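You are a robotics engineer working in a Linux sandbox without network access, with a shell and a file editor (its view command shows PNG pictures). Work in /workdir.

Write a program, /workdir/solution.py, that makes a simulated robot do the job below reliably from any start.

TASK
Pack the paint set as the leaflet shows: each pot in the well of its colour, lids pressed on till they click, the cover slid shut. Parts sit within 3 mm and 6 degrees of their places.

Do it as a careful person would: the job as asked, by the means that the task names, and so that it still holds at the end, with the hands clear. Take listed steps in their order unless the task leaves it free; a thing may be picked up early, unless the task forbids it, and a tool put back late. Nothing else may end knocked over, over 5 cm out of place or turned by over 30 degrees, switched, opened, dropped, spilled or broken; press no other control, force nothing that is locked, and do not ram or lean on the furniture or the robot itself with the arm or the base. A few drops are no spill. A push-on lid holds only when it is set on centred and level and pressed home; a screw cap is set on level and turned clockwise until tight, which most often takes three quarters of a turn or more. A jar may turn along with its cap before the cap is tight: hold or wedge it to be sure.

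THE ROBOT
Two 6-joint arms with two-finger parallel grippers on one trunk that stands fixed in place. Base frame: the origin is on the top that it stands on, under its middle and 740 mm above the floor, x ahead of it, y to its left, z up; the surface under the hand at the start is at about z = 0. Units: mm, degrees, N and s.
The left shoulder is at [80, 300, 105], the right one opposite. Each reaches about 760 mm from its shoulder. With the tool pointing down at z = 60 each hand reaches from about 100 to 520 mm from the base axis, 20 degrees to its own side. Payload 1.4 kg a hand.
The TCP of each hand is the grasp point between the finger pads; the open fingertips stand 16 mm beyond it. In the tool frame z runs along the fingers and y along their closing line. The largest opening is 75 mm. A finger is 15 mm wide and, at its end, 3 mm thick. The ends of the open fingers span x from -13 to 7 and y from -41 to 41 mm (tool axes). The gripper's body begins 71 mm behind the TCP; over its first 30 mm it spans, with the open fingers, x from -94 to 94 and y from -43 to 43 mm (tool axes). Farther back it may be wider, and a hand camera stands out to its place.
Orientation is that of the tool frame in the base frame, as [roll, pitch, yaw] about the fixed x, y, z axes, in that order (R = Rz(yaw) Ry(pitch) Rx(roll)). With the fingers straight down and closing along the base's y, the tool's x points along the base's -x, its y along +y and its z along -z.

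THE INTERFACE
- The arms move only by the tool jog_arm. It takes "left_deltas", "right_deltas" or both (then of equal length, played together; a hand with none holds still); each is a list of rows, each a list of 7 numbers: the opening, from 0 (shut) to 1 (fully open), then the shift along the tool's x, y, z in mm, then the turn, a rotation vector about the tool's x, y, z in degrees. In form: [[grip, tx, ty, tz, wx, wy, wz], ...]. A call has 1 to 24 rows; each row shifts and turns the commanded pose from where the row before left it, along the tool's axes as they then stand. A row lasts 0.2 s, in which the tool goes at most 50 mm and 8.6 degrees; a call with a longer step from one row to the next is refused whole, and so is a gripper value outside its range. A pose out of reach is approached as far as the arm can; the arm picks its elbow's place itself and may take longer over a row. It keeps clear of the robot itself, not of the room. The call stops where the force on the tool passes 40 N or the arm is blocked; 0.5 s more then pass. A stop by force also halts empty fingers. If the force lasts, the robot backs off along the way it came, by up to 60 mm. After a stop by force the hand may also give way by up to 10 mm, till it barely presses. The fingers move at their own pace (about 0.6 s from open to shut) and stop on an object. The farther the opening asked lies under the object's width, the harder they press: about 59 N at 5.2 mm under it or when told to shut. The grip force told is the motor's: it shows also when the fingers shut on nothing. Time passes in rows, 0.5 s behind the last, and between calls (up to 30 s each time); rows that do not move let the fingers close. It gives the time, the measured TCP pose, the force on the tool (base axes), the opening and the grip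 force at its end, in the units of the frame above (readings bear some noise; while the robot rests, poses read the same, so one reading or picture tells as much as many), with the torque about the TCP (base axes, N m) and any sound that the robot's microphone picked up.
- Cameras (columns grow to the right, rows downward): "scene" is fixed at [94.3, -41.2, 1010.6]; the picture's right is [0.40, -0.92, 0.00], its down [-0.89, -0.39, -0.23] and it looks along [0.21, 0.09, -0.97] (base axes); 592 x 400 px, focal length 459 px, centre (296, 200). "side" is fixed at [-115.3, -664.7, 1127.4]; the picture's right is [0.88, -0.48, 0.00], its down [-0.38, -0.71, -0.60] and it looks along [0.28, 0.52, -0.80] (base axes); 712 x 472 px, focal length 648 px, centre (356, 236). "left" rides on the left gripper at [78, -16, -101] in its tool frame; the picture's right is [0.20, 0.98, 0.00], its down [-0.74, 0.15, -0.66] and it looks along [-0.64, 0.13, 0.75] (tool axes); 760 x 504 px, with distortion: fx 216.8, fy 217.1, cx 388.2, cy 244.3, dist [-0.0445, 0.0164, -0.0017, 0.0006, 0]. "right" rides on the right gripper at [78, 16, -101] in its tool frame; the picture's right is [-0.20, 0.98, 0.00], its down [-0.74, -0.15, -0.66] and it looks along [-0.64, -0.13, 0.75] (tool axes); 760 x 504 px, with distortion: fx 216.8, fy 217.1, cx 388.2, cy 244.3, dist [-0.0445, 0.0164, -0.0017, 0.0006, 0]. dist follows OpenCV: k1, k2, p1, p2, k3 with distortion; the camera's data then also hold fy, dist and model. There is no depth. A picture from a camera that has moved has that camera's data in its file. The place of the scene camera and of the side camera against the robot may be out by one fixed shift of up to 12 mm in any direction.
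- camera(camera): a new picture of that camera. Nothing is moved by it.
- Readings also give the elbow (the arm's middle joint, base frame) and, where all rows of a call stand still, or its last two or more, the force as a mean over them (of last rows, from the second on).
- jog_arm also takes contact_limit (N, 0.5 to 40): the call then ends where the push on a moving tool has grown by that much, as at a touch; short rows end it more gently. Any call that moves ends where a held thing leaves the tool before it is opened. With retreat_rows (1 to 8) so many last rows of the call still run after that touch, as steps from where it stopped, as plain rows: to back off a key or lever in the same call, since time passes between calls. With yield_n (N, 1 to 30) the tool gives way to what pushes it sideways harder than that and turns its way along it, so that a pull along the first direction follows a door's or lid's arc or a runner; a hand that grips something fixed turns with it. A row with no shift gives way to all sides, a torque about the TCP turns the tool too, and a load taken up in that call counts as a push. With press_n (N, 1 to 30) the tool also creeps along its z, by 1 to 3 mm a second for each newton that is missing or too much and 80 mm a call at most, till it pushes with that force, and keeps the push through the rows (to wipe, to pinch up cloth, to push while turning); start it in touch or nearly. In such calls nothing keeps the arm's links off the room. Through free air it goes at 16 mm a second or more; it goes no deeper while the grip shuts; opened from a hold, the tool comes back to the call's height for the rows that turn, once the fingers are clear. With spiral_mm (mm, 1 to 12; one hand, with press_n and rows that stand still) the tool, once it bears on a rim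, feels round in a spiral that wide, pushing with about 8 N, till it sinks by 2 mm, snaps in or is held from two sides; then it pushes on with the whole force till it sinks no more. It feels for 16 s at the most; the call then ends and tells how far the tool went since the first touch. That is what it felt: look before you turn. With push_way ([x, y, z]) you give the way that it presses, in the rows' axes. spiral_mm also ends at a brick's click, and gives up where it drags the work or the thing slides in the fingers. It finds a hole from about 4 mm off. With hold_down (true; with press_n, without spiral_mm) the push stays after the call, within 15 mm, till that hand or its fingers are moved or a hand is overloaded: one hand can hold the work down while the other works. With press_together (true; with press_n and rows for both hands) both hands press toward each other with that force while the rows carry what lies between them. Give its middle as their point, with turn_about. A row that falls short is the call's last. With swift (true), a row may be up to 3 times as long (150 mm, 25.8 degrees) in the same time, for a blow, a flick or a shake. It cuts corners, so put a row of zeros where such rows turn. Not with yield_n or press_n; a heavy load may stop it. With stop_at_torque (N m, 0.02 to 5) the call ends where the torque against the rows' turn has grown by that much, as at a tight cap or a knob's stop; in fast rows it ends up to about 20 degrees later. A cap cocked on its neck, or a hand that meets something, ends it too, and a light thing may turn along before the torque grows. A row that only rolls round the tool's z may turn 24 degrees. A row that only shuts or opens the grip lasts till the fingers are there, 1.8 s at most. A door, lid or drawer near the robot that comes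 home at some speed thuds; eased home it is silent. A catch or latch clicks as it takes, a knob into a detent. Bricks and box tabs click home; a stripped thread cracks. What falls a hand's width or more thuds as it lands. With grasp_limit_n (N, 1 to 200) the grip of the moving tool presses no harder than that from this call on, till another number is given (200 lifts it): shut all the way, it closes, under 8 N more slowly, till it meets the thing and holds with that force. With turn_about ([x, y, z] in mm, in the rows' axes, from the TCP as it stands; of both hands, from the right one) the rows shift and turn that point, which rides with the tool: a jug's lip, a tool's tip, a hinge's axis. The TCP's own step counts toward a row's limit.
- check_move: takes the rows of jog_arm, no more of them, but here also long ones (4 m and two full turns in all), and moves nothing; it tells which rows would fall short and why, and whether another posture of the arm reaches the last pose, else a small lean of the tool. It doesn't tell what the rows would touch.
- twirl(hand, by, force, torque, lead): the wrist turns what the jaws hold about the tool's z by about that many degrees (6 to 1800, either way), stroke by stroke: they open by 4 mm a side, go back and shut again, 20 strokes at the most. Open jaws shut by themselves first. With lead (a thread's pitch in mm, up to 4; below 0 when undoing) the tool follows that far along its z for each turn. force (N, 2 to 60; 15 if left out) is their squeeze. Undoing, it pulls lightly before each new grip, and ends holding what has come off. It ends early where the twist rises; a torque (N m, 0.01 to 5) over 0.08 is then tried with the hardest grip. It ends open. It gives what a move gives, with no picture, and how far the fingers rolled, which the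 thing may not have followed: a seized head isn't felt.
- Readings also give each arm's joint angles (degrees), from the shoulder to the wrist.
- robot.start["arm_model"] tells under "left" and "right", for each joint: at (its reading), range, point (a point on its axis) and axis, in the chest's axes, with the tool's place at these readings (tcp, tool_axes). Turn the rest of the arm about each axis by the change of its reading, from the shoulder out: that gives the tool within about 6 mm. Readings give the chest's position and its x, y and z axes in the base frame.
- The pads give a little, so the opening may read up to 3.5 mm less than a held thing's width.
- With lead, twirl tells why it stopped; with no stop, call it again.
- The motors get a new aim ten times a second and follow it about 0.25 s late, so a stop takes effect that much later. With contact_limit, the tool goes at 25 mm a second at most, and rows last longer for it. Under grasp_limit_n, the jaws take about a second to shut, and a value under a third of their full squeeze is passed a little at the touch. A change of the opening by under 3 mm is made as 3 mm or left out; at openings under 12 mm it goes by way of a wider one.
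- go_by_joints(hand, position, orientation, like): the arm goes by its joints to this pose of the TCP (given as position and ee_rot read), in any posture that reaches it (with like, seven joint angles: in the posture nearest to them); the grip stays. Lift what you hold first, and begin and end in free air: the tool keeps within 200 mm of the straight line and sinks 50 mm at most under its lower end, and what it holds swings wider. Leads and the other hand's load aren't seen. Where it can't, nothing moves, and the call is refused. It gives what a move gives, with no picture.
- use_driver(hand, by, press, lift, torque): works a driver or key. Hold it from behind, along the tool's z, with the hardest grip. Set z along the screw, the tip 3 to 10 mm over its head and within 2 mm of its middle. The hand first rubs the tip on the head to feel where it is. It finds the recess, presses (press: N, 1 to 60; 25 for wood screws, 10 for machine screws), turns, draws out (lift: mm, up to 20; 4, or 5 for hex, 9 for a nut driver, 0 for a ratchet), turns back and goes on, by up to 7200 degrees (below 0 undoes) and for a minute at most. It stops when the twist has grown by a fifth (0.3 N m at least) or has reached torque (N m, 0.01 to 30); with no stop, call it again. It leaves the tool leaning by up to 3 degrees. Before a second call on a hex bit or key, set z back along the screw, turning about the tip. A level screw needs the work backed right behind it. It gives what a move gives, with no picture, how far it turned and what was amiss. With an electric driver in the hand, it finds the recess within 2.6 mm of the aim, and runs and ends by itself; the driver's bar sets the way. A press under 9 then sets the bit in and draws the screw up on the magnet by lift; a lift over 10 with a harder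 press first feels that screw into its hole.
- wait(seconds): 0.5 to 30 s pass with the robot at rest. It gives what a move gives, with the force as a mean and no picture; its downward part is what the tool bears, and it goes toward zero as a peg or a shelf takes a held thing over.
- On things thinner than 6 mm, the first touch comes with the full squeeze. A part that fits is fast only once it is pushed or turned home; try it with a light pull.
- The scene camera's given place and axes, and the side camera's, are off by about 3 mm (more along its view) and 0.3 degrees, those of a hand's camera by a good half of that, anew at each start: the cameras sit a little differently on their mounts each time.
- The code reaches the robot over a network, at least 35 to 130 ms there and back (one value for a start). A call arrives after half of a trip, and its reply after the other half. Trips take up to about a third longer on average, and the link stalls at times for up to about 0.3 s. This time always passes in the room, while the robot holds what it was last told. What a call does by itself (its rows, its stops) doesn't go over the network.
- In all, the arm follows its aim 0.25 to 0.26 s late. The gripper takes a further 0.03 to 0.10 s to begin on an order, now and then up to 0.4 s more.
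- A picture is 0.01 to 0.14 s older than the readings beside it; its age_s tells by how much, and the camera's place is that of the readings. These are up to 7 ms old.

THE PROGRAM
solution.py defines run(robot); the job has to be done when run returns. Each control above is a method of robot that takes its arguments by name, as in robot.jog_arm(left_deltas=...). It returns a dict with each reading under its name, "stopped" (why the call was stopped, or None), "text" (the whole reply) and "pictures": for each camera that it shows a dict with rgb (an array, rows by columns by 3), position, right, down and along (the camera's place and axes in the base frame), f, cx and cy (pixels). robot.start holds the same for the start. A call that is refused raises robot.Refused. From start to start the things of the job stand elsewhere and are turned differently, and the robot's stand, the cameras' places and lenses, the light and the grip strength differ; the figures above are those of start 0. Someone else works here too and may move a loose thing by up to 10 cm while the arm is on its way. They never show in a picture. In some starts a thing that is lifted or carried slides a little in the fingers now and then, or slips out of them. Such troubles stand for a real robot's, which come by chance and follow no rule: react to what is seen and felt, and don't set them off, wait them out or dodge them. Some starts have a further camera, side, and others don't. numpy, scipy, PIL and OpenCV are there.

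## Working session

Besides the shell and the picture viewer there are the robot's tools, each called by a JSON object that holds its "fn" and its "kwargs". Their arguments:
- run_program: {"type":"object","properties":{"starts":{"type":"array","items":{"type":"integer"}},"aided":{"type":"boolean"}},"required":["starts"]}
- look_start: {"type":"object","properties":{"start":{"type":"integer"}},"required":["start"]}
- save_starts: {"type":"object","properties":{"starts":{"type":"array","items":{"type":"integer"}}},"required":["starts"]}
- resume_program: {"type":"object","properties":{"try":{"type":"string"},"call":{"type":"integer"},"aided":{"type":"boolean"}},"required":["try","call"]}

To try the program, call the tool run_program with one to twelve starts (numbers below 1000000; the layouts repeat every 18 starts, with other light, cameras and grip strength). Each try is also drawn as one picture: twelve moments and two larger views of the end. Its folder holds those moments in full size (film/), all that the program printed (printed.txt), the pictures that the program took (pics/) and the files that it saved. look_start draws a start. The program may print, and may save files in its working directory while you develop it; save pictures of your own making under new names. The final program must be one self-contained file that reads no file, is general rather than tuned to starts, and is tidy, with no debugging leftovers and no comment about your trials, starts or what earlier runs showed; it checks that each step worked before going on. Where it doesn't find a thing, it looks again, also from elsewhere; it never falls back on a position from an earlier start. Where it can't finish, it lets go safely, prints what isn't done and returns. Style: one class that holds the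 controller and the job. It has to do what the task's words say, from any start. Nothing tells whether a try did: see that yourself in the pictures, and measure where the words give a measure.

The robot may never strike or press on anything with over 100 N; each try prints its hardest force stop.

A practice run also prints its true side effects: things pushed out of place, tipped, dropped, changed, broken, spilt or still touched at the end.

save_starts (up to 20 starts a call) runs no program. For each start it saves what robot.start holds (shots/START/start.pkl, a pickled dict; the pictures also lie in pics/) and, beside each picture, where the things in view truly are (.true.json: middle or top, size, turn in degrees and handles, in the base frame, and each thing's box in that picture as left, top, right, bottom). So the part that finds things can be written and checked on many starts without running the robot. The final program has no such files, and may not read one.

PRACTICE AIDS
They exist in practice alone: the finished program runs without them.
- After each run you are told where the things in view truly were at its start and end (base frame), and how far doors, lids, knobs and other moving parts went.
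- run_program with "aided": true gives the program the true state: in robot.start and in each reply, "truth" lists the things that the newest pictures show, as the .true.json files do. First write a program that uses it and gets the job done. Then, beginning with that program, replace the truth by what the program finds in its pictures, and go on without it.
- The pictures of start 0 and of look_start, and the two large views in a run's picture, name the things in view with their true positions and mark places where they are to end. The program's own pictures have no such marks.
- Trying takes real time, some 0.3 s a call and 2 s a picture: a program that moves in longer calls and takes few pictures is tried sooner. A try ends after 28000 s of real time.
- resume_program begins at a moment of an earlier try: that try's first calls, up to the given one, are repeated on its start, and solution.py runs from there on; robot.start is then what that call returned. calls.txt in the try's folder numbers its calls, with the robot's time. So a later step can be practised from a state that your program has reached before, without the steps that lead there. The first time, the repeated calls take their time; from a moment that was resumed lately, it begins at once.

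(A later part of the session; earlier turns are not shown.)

```bash
cd /workdir; ls; wc -l src/*.py; head -c 29000 src/p4_robot.py
```

```text
pics
runs
shots
solution.py
src
start0
w
    9 src/p0_head.py
  195 src/p1_geom.py
  246 src/p2_shapes.py
  234 src/p3_vision.py
  990 src/p4_robot.py
 1674 total


# ---------------------------------------------------------------- the things of the job

FRICTION = np.array([0.25, 0.8, 0.65, 0.5, 0.45, 0.5])  # degrees by which each joint trails its command
STIFFNESS = np.array([80, 80, 80, 10, 10, 10])  # N m with which each joint resists a radian
USUAL_OFFSETS, OFFSET_SPREAD = np.array([0, -0.75, 0.4, 0, 0, 0]), np.array([0.5, 0.4, 0.5, 3.0, 3.0, 3.0])
FULL_WIDTH = 75.0
CRUISE = 66.0  # height of a load's underside on its way
SLIDE = 168.0  # how far out of its home the cover is laid on the case
PALM = box((-62, 12), (-62, 62), (-95, -55), DARK)
FOOT = box((-37, 37), (-101, 101), (0, 58), OTHER)  # the room that an arm's foot claims; one can see through most of it
RIGHTED = at(15) @ turn(1, -66) @ at(15.7)  # a fallen pot that is let go in this pose drops onto its foot
TIGHT = 0.25  # merit of a plan below which a better one is sought
LEANS = (-32, -24, -16, -8, 0, 6, 12, 18, 24, 30, 38)
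LOOKOUTS = ((90, 90, 0), (15, 15, 0), (15, 15, 100), (15, 15, -100), (90, -70, 0), (-70, 90, 0),
            (90, 90, 100), (90, 90, -100), (130, 130, 0), (-30, -30, 0))  # swings of the two arms, and their roll
DETOURS = [(height, dip, swing) for swing in (0, 20, 45) for height, dip in (
    (0, 0), (15, 0), (0, 50), (25, 50), (0, 120), (25, 120), (50, 0), (50, 200), (0, 300), (90, 300), (90, 0))]
SMALL = ("pot", "lid", "brush")
SURE = {"rack": 0.8, "case": 0.7, "cover": 0.85, "brush": 0.86, "pot": 0.72, "lid": 0.89, "divider": 0.8}


def thing_of(name, kind, shape, grips, squeeze, ways=(), asides=(0,)):
    """A grip is a point, a heading and a width. A way is a row of poses in the case that ends at the thing's home.

    A thing in a tight spot may be taken with the hand aside, so that one closing finger draws it over.
    """
    x, y, z, heading, width, aside, lean = np.reshape([(*g, a, n) for g in grips for a in asides for n in LEANS], (-1, 7)).T
    return Record(name=name, kind=kind, shape=shape, holds=hold_at(x, y, z, heading, lean), widths=width,
                  asides=at(0, aside), openings=width + np.maximum(22, 2 * np.abs(aside) + 7), squeeze=squeeze,
                  liking=(1 - np.abs(lean - 8) / 120) * (1 - np.abs(aside) / 36), ways=np.array(ways),
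                  pose=None, holder=None, seat=None, fallen=False, otherwise=None)


def pot_of(name, colour, ways):
    """A pot has a second model for when it has fallen on its side."""
    pot = thing_of(name, "pot", pot_shape(colour), [(0, 0, 23, 0, 30)], 30, ways)
    pot.otherwise = thing_of(name, "pot", laid(pot.shape, 15, 15.7), [(0, 0, 15, 0, 30), (0, 0, 15, 180, 30)], 30, ways)
    pot.otherwise.fallen = True
    return pot


def turn_over(pot):
    """Swaps a pot's two models."""
    vars(pot).update(vars(pot.otherwise), pose=pot.pose, otherwise=Record(**vars(pot)))


def divider_of(name, shape, x, y, yaws, grips, twist):
    """A divider passes the lips of the case askew and is turned straight below them."""
    ways = [at(x, y, [CRUISE, 37, 37, FLOOR], yaw + side * twist * np.array([1, 1, 0, 0]))
            for yaw in yaws for side in (1, -1)]
    return thing_of(name, "divider", shape, grips, 200, ways)


def paint_set():
    """The parts in the leaflet's order."""
    long = divider_shape(87.6, [(x, 3.6) for x in SLOT_X], WOOD)
    short = divider_shape(57.55, [(BRUSH_Y, 7.5)], ORANGE)
    yaws = (0, 180, 15, -15, 165, 195)
    parts = [divider_of("long divider", long, 0, SLOT_Y, (0, 180), [(-12, 0, 17, 0, 4), (12, 0, 17, 180, 4)], 14)]
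    parts += [divider_of(f"short divider {k + 1}", short, x, 0, (90,), [(4, 0, 17, 0, 4), (8, 0, 17, 180, 4)], 20)
              for k, x in enumerate(SLOT_X)]
    parts += [pot_of(f"{name} pot", colour, [at(x, WELL_Y, [CRUISE, 16, WELL_FLOOR], yaw) for yaw in yaws])
              for x, (name, colour) in zip(WELL_X, PAINTS.items())]
    grips = [(x + shift, 0, 8, heading, 12) for x in (-21.5, 21.5) for shift, heading in ((1.5, 0), (0, 180))]
    parts += [thing_of("brush", "brush", brush_shape(), grips, 30, [at(0, BRUSH_Y, [CRUISE, 36, 23])])]
    parts[-1].liking *= np.repeat((1, 1, 0.7, 0.85), len(LEANS))  # by how well the camera sees an end of the handle
    parts += [thing_of(f"lid of the {name} pot", "lid", lid_shape(), [(0, 0, 8.5, 0, 32)], 40,
                       [at(x, WELL_Y, [CRUISE, 38, WELL_FLOOR + 25], yaw) @ turn(1, [0, tilt, 0])
                        for yaw in yaws for tilt in (15, -15)], (0, 18, -18))
              for x, name in zip(WELL_X, PAINTS)]
    parts += [thing_of("cover", "cover", cover_shape(), [(0, 0, 13, 90, 12), (0, 0, 13, -90, 12)], 200,
                       [at(2 + np.array([SLIDE, SLIDE, -12, -5, 0]), 0, [CRUISE, SHELF, SHELF + 3, SHELF + 35, SHELF])])]
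    return parts


def stances(thing, pose):
    """The poses of a thing that look the same as the given one."""
    return pose @ turn(2, np.arange(0, 360, thing.shape.period or 15))


def is_steep(tool):
    """Whether a hand that grips at the table leans little enough to stay clear of it."""
    return tool[..., 2, 2] < -0.72


def hover(tool, height):
    """Tool poses drawn back from a grip: a little straight up, and then along the fingers."""
    return raised(tool, 12) @ at(z=(height - 12) / tool[..., 2, 2])


# ---------------------------------------------------------------- the job

class Packer:
    """Controller of the two arms and the packing job."""

    def __init__(self, robot):
        self.robot, self.reply, self.clicked = robot, robot.start, False
        self.arms = [Record(name=name, side=side, links=arm_links(robot.start, name), command=read_pose(robot.start, name),
                            lens=inv(read_pose(robot.start, name)) @ camera_pose(robot.start["pictures"][name]),
                            offsets=USUAL_OFFSETS, shift=np.zeros(3), trim=np.zeros(3), drift=1.0,
                            width=FULL_WIDTH, load=None, calibrated=False)
                     for side, name in enumerate(("left", "right"))]
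        self.working, self.lost = None, True
        self.parts = paint_set()
        walls = [(0, side * 61.5, 41, heading, 7) for side in (-1, 1) for heading in (0, 180)]
        self.case = thing_of("case", "case", case_shape(), walls + [(-91.5, 0, 41, h, 7) for h in (-90, 90)], 200)
        self.rack = thing_of("rack", "rack", rack_shape(), [], 0)
        for k, divider in enumerate(self.parts[:4]):
            divider.holder, divider.seat = self.rack, at(0, -35 * k, 3)
        self.stand, self.bench = stand_solids([arm.links.base for arm in self.arms]), []
        self.feet = [moved(at(*arm.links.base), [FOOT])[0] for arm in self.arms]
        self.scene_shift, self.sightings, self.failures, self.empty_places = np.eye(4), [], [], []

    # ------------------------------------------------------------ moving

    def angles(self, arm):
        """Joint angles as the motors read them, with the links' sag."""
        read = joint_angles(arm.links, read_pose(self.reply, arm.name))
        return read + sag(read)

    def tool(self, arm):
        """Where the tool truly is."""
        return at(*arm.shift) @ tool_pose(arm.links, self.angles(arm) + arm.offsets)

    def angles_for(self, arm, tools):
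        return joint_angles(arm.links, at(*-arm.shift) @ tools) - arm.offsets

    def opening(self, arm):
        return self.reply[arm.name + "_grip_width"]

    def jog(self, arm, steps, **options):
        rows = [[arm.width / FULL_WIDTH, *map(float, step)] for step in steps]
        self.reply = self.robot.jog_arm(**{arm.name + "_deltas": rows}, **options)
        self.clicked |= any(word in str(self.reply.get("heard")) for word in ("snap", "click"))

    def set_fingers(self, arm, width, **options):
        arm.width = width
        self.jog(arm, [np.zeros(6)], **options)

    def settle(self, arm):
        """Gives an arm in free air its own place as an absolute command, from which later steps count."""
        arm.command, arm.trim = read_pose(self.reply, arm.name), np.zeros(3)
        self.reply = self.robot.go_by_joints(
            hand=arm.name, position=arm.command[:3, 3].tolist(), like=self.reply[arm.name + "_joint angles"],
            orientation=Rotation.from_matrix(arm.command[:3, :3]).as_euler("xyz", degrees=True).tolist())

    def drive(self, arm, path):
        """Commands a row of joint angles."""
        path, steps = np.asarray(path), []
        for pose in tool_pose(arm.links, path - sag(path)):
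            step = six_of(inv(arm.command) @ pose)
            count = int(max(np.linalg.norm(step[:3]) / 48, np.linalg.norm(step[3:]) / 8.3)) + 1
            marks = motion(np.outer(np.arange(count + 1) / count, step))
            steps += list(six_of(inv(marks[:-1]) @ marks[1:]))
            arm.command = pose
        for first in range(0, len(steps), 24):
            self.jog(arm, steps[first:first + 24])
            if self.reply["stopped"] or "out of reach" in self.reply["text"]:
                arm.command = read_pose(self.reply, arm.name)
                raise RuntimeError(f"the {arm.name} arm stopped short ({self.reply['stopped'] or 'out of reach'})")

    def follow(self, arm, poses, touching=False):
        """Takes the tool through poses, leading each joint by its friction; misses in free air trim later moves."""
        path = self.angles_for(arm, at(*arm.trim) @ np.asarray(poses))
        within = room(arm.links, path) > -2
        if not within[len(path) // 3:].all():
            raise RuntimeError(f"a place is out of the {arm.name} arm's reach")
        path = path[within]
        steps = np.diff(np.vstack([self.angles(arm), path]), axis=0)
        arm.drift = min(1.0, arm.drift + np.abs(steps.sum(0)).max() / 30)
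        self.drive(arm, path + FRICTION * np.clip(steps / 0.02, -1, 1))
        miss = (poses[-1] - self.tool(arm))[:3, 3]
        if not touching:
            if np.linalg.norm(miss) > 18:
                raise RuntimeError(f"something holds the {arm.name} arm back")
            arm.trim = np.clip(arm.trim + 0.4 * np.clip(miss, -4, 4), -5, 5)

    def glide(self, arm, *goals, pace=15.0, touching=False):
        """Goes straight from one tool pose to the next, about pace mm a row."""
        start, poses = self.tool(arm), []
        for goal in goals:
            step = six_of(inv(start) @ goal)
            count = int(max(np.linalg.norm(step[:3]) / pace, np.linalg.norm(step[3:]) / (0.35 * pace))) + 2
            poses += list(start @ motion(np.outer(np.sin(np.arange(1, count + 1) / count * np.pi / 2), step)))
            start = goal
        self.follow(arm, poses, touching)

    def route(self, arm, goal):
        """Tool poses on a way to a goal that clears everything on the table."""
        start, solids = self.tool(arm), self.obstacles()
        centres, radii = hand_balls(arm.links, self.opening(arm) if arm.load else arm.width)
        if arm.load:
            points = apply(arm.in_hand, arm.load.shape.edges[::6, :3])
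            centres, radii = np.vstack([centres, points]), np.append(radii, np.full(len(points), 2.0))
        best = (-6, None)
        for detour in DETOURS:
            poses = arc(arm.links, start, goal, np.linspace(0, 1, 41), *detour)
            angles = self.angles_for(arm, poses)
            margins = [(clearance(apply(poses, centres), solids, 60) - radii).min(1),
                       np.nan_to_num(body_gap(arm.links, angles)), 3 * room(arm.links, angles)]
            value = min(margin.min() - min(12, margin[0] - 1, margin[-1] - 1) for margin in margins)
            best = max(best, (value, poses), key=lambda entry: entry[0])
            if value >= 0:
                break
        if best[1] is None:
            raise RuntimeError(f"the {arm.name} arm finds no free way")
        return best[1]

    def travel(self, arm, goal):
        poses, arm.drift = self.route(arm, goal), 1.0
        steps = six_of(inv(poses[:-1]) @ poses[1:])
        length, angle = np.linalg.norm(steps.reshape(-1, 2, 3), axis=2).sum(0)
        count = int(max(length / 26, angle / 5.2)) + 2
        marks = (1 - np.cos(np.arange(1, count + 1) / count * np.pi)) / 2 * len(steps)
        whole = np.minimum(marks.astype(int), len(steps) - 1)
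        self.follow(arm, poses[whole] @ motion(steps[whole] * (marks - whole)[:, None]))

    def park(self, arm, outward=90, roll=0):
        """Draws an arm in and up, and then swings it to its own side; a roll turns its camera sideways."""
        side = np.sign(arm.links.base[1])
        for swivel, turned in ((max(-70, side * bearing(arm.links, self.tool(arm))), 0), (outward, roll)):
            goal = at(*arm.links.base, 0, side * swivel) @ hold_at(190, 0, 185, 0, 18) @ turn(2, side * turned)
            if np.linalg.norm(six_of(inv(self.tool(arm)) @ goal)) > 25:
                self.travel(arm, goal)

    def engage(self, arm):
        """Makes an arm the one that works; the other one waits at its own side, with its elbow out of the way."""
        other = self.arms[1 - arm.side]
        if self.working is not arm:
            self.park(other)
            self.travel(other, at(*other.links.base, 0, 90 * np.sign(other.links.base[1])) @ hold_at(350, 0, 260, 0, 38))
        self.working = arm
        if not arm.calibrated:
            self.calibrate(arm)

    # ------------------------------------------------------------ what stands where

    def place_of(self, thing):
        if thing.holder:
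            return None if thing.holder.pose is None else thing.holder.pose @ thing.seat
        return thing.pose

    def shape(self, thing):
        """A thing's shape with all that it holds."""
        return joined(thing.shape, [(part.shape, part.seat) for part in self.parts if part.holder is thing])

    def standing(self, *ignored):
        """The things that are known to stand on the table or in one another."""
        ignored = [thing for thing in [*ignored, *(arm.load for arm in self.arms)] if thing]
        return [t for t in [self.case, self.rack] + self.parts if self.place_of(t) is not None
                and not any(other is t or other is t.holder for other in ignored)]

    def obstacles(self, *ignored):
        things = [solid for t in self.standing(*ignored) for solid in moved(self.place_of(t), t.shape.solids)]
        return self.stand + self.feet + self.bench + things

    def taken_room(self, *ignored):
        """Blocks within which no further thing can stand."""
        return self.stand + self.bench + [block_of(t.shape, t.pose) for t in self.standing(*ignored) if not t.holder]

    # ------------------------------------------------------------ looking

    def look(self, arm):
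        picture = self.robot.camera(camera=arm.name)["pictures"][arm.name]
        tool = self.tool(arm)
        view = view_of(picture, tool @ arm.lens, moved(tool, finger_shape(self.opening(arm)).solids + [PALM]))
        view.tool, view.arm, view.angles, view.range = tool, arm, self.angles(arm), 420
        view.hiding = moved(tool @ arm.in_hand, arm.load.shape.solids) if arm.load else []
        view.drift, arm.drift = arm.drift, 0.2
        return view

    def look_from_above(self):
        picture = self.robot.camera(camera="scene")["pictures"]["scene"]
        view = view_of(picture, self.scene_shift @ camera_pose(picture))
        view.range = np.inf
        view.hiding = [solid for arm in self.arms for solid in arm_solids(joint_frames(arm.links, self.angles(arm)))]
        return view

    def locate(self, views, thing, least):
        """Takes a thing's place from the first picture that shows it surely, or else from the best one."""
        shape, blockers, best = self.shape(thing), self.taken_room(thing), (least, None)
        shunned = self.empty_places * (least < SURE[thing.kind])
        if thing.kind == "lid":  # cameras disagree on where a lid is, and in a glare a pot's top looks white too
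            shunned += [t.pose for t in self.standing(thing) if not t.shape.period and not t.holder]
        blockers += [moved(pose, [drum(44, 0, 9, OTHER)])[0] for pose in shunned]
        for view in views:
            near = lambda points: np.linalg.norm(points - view.eye, axis=1) < view.range
            for score, pose in find(view, shape, blockers + view.hiding, near):
                if view.range < np.inf and not shape.period:
                    score = 0.08 + (score + fit_edges(view, shape, pose, spread_of(4, 4, 6, 2, 2, 0), blockers).share) / 2
                best = max(best, (score, pose), key=lambda entry: entry[0])
            if best[0] > SURE[thing.kind]:
                if thing.kind in ("rack", "case", "cover"):
                    best = 1, fit_edges(view, shape, best[1], spread_of(3, 3, 3, 0.2, 0.2, 2), view.hiding).pose
                break
        thing.pose = None if best[1] is None else levelled(best[1])
        return best[1] is not None

    def furnish(self, view):
        """Places the fixtures by the rack, and finds the leaflet that leans somewhere behind it."""
        shape, spread = leaflet_shape(), spread_of(12, 16, 4, 0.3, 0.5, 2)
        fits = [fit_edges(view, shape, self.rack.pose @ at(x, y), spread, view.hiding)
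                for x, y in grid(range(190, 291, 25), range(-350, -130, 35))]
        leaflet = levelled(max(fits, key=lambda fit: fit.score).pose) @ at(-4)
        self.bench = moved(self.rack.pose, bench_solids()) + moved(leaflet, shape.solids)

    def survey(self):
        """Finds the things on the table, with the arms swung aside in turn; their cameras fill in what stays hidden."""
        loose = sorted((part for part in self.parts if not part.holder), key=lambda part: part.kind != "cover")
        missing = [self.rack] * (self.rack.pose is None) + [self.case] + loose
        overviews, close_views = [], []
        for *swings, roll in LOOKOUTS:
            for arm in sorted(self.arms, key=lambda arm: -swings[arm.side]):
                self.park(arm, swings[arm.side], roll)
            if not overviews:
                for thing in missing:
                    thing.pose = None
            overviews.append(self.look_from_above())
            for fresh in ([], self.arms):
                close_views += [self.look(arm) for arm in fresh if missing]
                while missing and self.locate(overviews + close_views, missing[0], SURE[missing[0].kind]):
                    if missing.pop(0) is self.rack:
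                        self.furnish(overviews[0])
            if not missing:
                break
        for thing in missing:
            if self.locate(overviews + close_views, thing, 0.62) and thing is self.rack:
                self.furnish(overviews[0])
        for arm in self.arms:
            self.park(arm)
        self.working = None

    def spot(self, view, thing, error, least=0.55):
        """Measures a thing that stands within about error mm of where it is believed, and tells if it is there."""
        shape, prior, slant = self.shape(thing), thing.pose, 0.7 * view.drift if view.arm.calibrated else 3.0
        spread = spread_of(error, error, min(error, 6 * slant), slant, slant, 0.3 * error * bool(shape.period))
        if thing.kind in SMALL:
            prior, spread[2, 2] = levelled(prior, prior[2, 3]), (3 * view.drift) ** 2
        blockers = view.hiding + [solid for solid in self.obstacles(thing) if solid.colour != OTHER]
        starts = [None] + ([fit_colours(view, shape, prior, spread, blockers)[0]] if error > 4 else [])
        fit = max((fit_edges(view, shape, prior, spread, blockers, start) for start in starts), key=lambda f: f.score)
        if thing.kind == "brush":
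            start = fit.pose @ at(slip_along(view, shape, fit.pose, blockers))
            fit = max(fit, fit_edges(view, shape, prior, spread, blockers, start), key=lambda f: f.score)
        if thing is self.case:
            clear = fit.count > 120 and fit.share > 0.65
        else:
            clear = fit.share > np.interp(fit.count, (15, 35), (0.95, max(least, 0.67 * (thing.kind == "pot"))))
        if not clear:
            return False
        thing.pose = fit.pose
        if thing.kind in ("case", "cover", "rack") and np.trace(fit.spread[3:, 3:]) < 0.1:
            self.sightings.append(Record(arm=view.arm, thing=thing.name, angles=view.angles, seen=inv(view.tool) @ fit.pose))
        return True

    def seek(self, view, thing, error):
        """Measures a thing, and searches round its place if it has been moved."""
        return self.spot(view, thing, error) or self.search(view, thing)

    def search(self, view, thing):
        before, blockers = thing.pose, view.hiding + self.taken_room(thing)
        near = lambda points: np.linalg.norm(points[:, :2] - before[:2, 3], axis=1) < 140
        for score, thing.pose in find(view, self.shape(thing), blockers, near):
            if score > 0.6 and self.spot(view, thing, 8, 0.73):
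                return True
        thing.pose = before
        return False

    def measure(self, view, thing, error):
        """Measures a thing that has to be in the picture, and tells how many mm its ends lie from where they were."""
        before = thing.pose
        if not self.seek(view, thing, error):
            if thing.otherwise:
                turn_over(thing)
                if self.search(view, thing):
                    return np.inf
                turn_over(thing)
            self.lost = True
            self.empty_places.append(before)
            raise RuntimeError(f"the {thing.name} is not where it was")
        ends = [thing.shape.low, thing.shape.high]
        after = min(stances(thing, thing.pose), key=lambda pose: abs(wrap(yaw_of(pose) - yaw_of(before))))
        return np.linalg.norm((apply(after, ends) - apply(before, ends))[:, :2], axis=1).max()

    def calibrate_camera(self, arm):
        """Finds where the hand's camera truly sits from how it sees the fingers."""
        pose, spread = np.eye(4), spread_of(1.6, 1.6, 2.0, 0.05, 0.05, 0.05)
        for width in (50.0, FULL_WIDTH):
            self.set_fingers(arm, width)
            picture = self.robot.camera(camera=arm.name)["pictures"][arm.name]
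            view = view_of(picture, inv(read_pose(self.reply, arm.name)) @ camera_pose(picture))
            fit = fit_edges(view, finger_shape(self.opening(arm)), pose, spread)
            pose, spread = fit.pose, fit.spread
        arm.lens = inv(pose) @ view.pose

    def calibrate_joints(self, arm):
        """Finds the joints' offsets from an arm's sightings: things stand level on the table and seldom move.

        However far off its joints are, the arm has been set up to read the tool's place nearly right at its start.
        """
        sightings = [s for s in self.sightings if s.arm is arm]
        angles, seen = np.array([s.angles for s in sightings]), np.array([s.seen for s in sightings])
        start = joint_angles(arm.links, read_pose(self.robot.start, arm.name))

        def placed(errors):
            arm.offsets = USUAL_OFFSETS + errors[:6] * OFFSET_SPREAD
            usual, found = tool_pose(arm.links, start + [USUAL_OFFSETS, arm.offsets])[:, :3, 3]
            arm.shift = usual - found + (0, 0, 3 * errors[6])
            return at(*arm.shift) @ tool_pose(arm.links, angles + arm.offsets) @ seen

        def misfit(errors):
            poses = placed(errors)
            steps = six_of(inv(poses[:-1]) @ poses[1:])[:, [0, 1, 5]] / (1.5, 1.5, 0.35)
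            level = np.column_stack([poses[:, 2, 3], np.degrees(poses[:, :2, 2]) / 0.3])
            return np.concatenate([steps.ravel(), level.ravel(), errors])

        errors = np.zeros(7)
        for loss in ("soft_l1", "cauchy"):
            errors = least_squares(misfit, errors, loss=loss, f_scale=1.5).x
        self.case.pose = levelled(placed(errors)[-1])

    def calibrate(self, arm):
        """Looks at the case from several postures to learn how the arm's readings are off."""
        self.calibrate_camera(arm)
        for short, heading, lean, height in ((230, 0, 30, 150), (110, 45, 15, 130), (20, 85, 10, 115), (0, 0, 30, 130),
                                             (20, -85, 10, 115), (110, -45, 15, 130), (70, 0, 0, 115)):
            distance = np.linalg.norm(self.case.pose[:2, 3] - arm.links.base)
            goals = at(*arm.links.base, 0, bearing(arm.links, self.case.pose)) @ hold_at(
                np.clip(distance - short, 150, 350 + 3 * lean) + np.array([0, 30, -30, 60, -60]), 0, height, heading, lean)
            easy = self.ease(arm, goals[:, None], FULL_WIDTH + 30, self.obstacles()) > 0.2
            if easy.any():
                self.travel(arm, goals[easy][0])
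                self.case.pose = levelled(self.case.pose)
                self.seek(self.look(arm), self.case, 14)
        if sum(s.arm is arm for s in self.sightings) < 3:
            self.lost = True
            raise RuntimeError(f"the {arm.name} hand's camera does not find the case")
        self.calibrate_joints(arm)
        arm.calibrated = True

    def align_overview(self):
        """Shifts the fixed camera and all that it has found so that it sees the case where the hand does."""
        self.park(self.working)
        by_hand = self.case.pose
        if self.locate([self.look_from_above()], self.case, SURE["case"]) and gap(self.case.pose, by_hand) < 35:
            self.scene_shift = at(*(by_hand - self.case.pose)[:2, 3])
            self.bench = moved(self.scene_shift, self.bench)
            for thing in self.standing():
                thing.pose = None if thing.holder else self.scene_shift @ thing.pose
        else:
            self.case.pose = by_hand

    # ------------------------------------------------------------ planning

    def ease(self, arm, tools, widths, solids):
        """How easily an arm goes through rows of tool poses among solids: 1 is at ease, 0.1 tight and 0 impossible."""
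        grade = lambda margin, *marks: np.interp(margin, marks, (0, 0.01, 0.1, 1))
        angles = self.angles_for(arm, tools)
        ease = grade(room(arm.links, angles).min(-1), 0, 2, 5, 20)
        fit = ease > 0
        if fit.any():
            centres, radii = hand_balls(arm.links, np.broadcast_to(widths, fit.shape)[fit, None])
            free = (clearance(apply(tools[fit], centres), solids, 55) - radii - 0.08 * radii * (radii > 15)).min((1, 2))
            apart = body_gap(arm.links, angles[fit]).min(1)
            ease[fit] = np.min([ease[fit], grade(free, -7, -4, 0.5, 4.5), grade(apart, -6, 0, 5, 18)], 0)
        return ease

    def merits(self, arm, thing, tools, loads, widths, solids, wanted=7.0):
        """Ease of handling a thing, for each way and hold; at the poses in loads the thing itself needs room."""
        merits = self.ease(arm, tools, widths, solids)
        fit = merits > 0
        if fit.any():
            free = clearance(apply(loads[fit], thing.shape.edges[::6, :3]), solids, 15).min((1, 2))
            merits[fit] = np.minimum(merits[fit], np.clip(1 + (free - wanted) / 5, 0, 1))
        return merits

    def table_merits(self, thing, pose):
        """Merits of taking a thing from a pose or leaving it there, for each arm, stance and hold."""
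        grips = stances(thing, pose)[:, None] @ thing.holds @ thing.asides
        tools, solids = np.stack([hover(grips, CRUISE), hover(grips, 44), grips], 2), self.obstacles(thing, thing.holder)
        loads = tools[:, :, :2] @ inv(thing.holds)[:, None]
        wanted = clearance(apply(pose, thing.shape.edges[::6, :3]), solids, 7.0).min()
        merits = np.array([self.merits(arm, thing, tools, loads, thing.openings, solids, wanted)
                           * (1 - np.abs(wrap(yaw_of(grips @ DOWN) - bearing(arm.links, pose))) / 900) for arm in self.arms])
        merits *= is_steep(grips)
        eyes = np.array([hover(grips, 12) @ arm.lens for arm in self.arms])[merits > 0, :3, 3]
        merits[merits > 0] *= 0.4 ** sum(hidden(pose[:3, 3] + (0, 0, z), eyes, solids) for z in (7, -6))
        return merits

    def case_merits(self, part, pose, solids, holds):
        """Merits of bringing a part home in the case at a pose, for each arm, way and hold."""
        tools = levelled(pose) @ part.ways[:, None] @ holds[:, None]
        loads = tools[:, :, :1] @ inv(holds)[:, None]
        merits = np.array([self.merits(arm, part, tools, loads, part.widths[0] + 7, solids) for arm in self.arms])
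        free = clearance(apply(levelled(pose) @ part.ways, part.shape.edges[::6, :3]), self.feet, 20).min((1, 2))
        return np.minimum(merits, np.clip((free[:, None] - 6) / 14, 0, 1))

    def best_plan(self, thing, takes, puts):
        """Chooses the arm and the hold from their merits at both ends, and shuns those that have failed."""
        values = np.minimum(takes.max(1), puts.max(1)) * thing.liking
        for arm, row in zip(self.arms, values):
            row *= 1 if arm is self.working else 0.9
            for failed in self.failures:
                if failed.arm is arm and failed.thing is thing:
                    row *= np.interp(np.abs(np.arange(len(row)) - failed.hold), (0, 2), (0.6,
```

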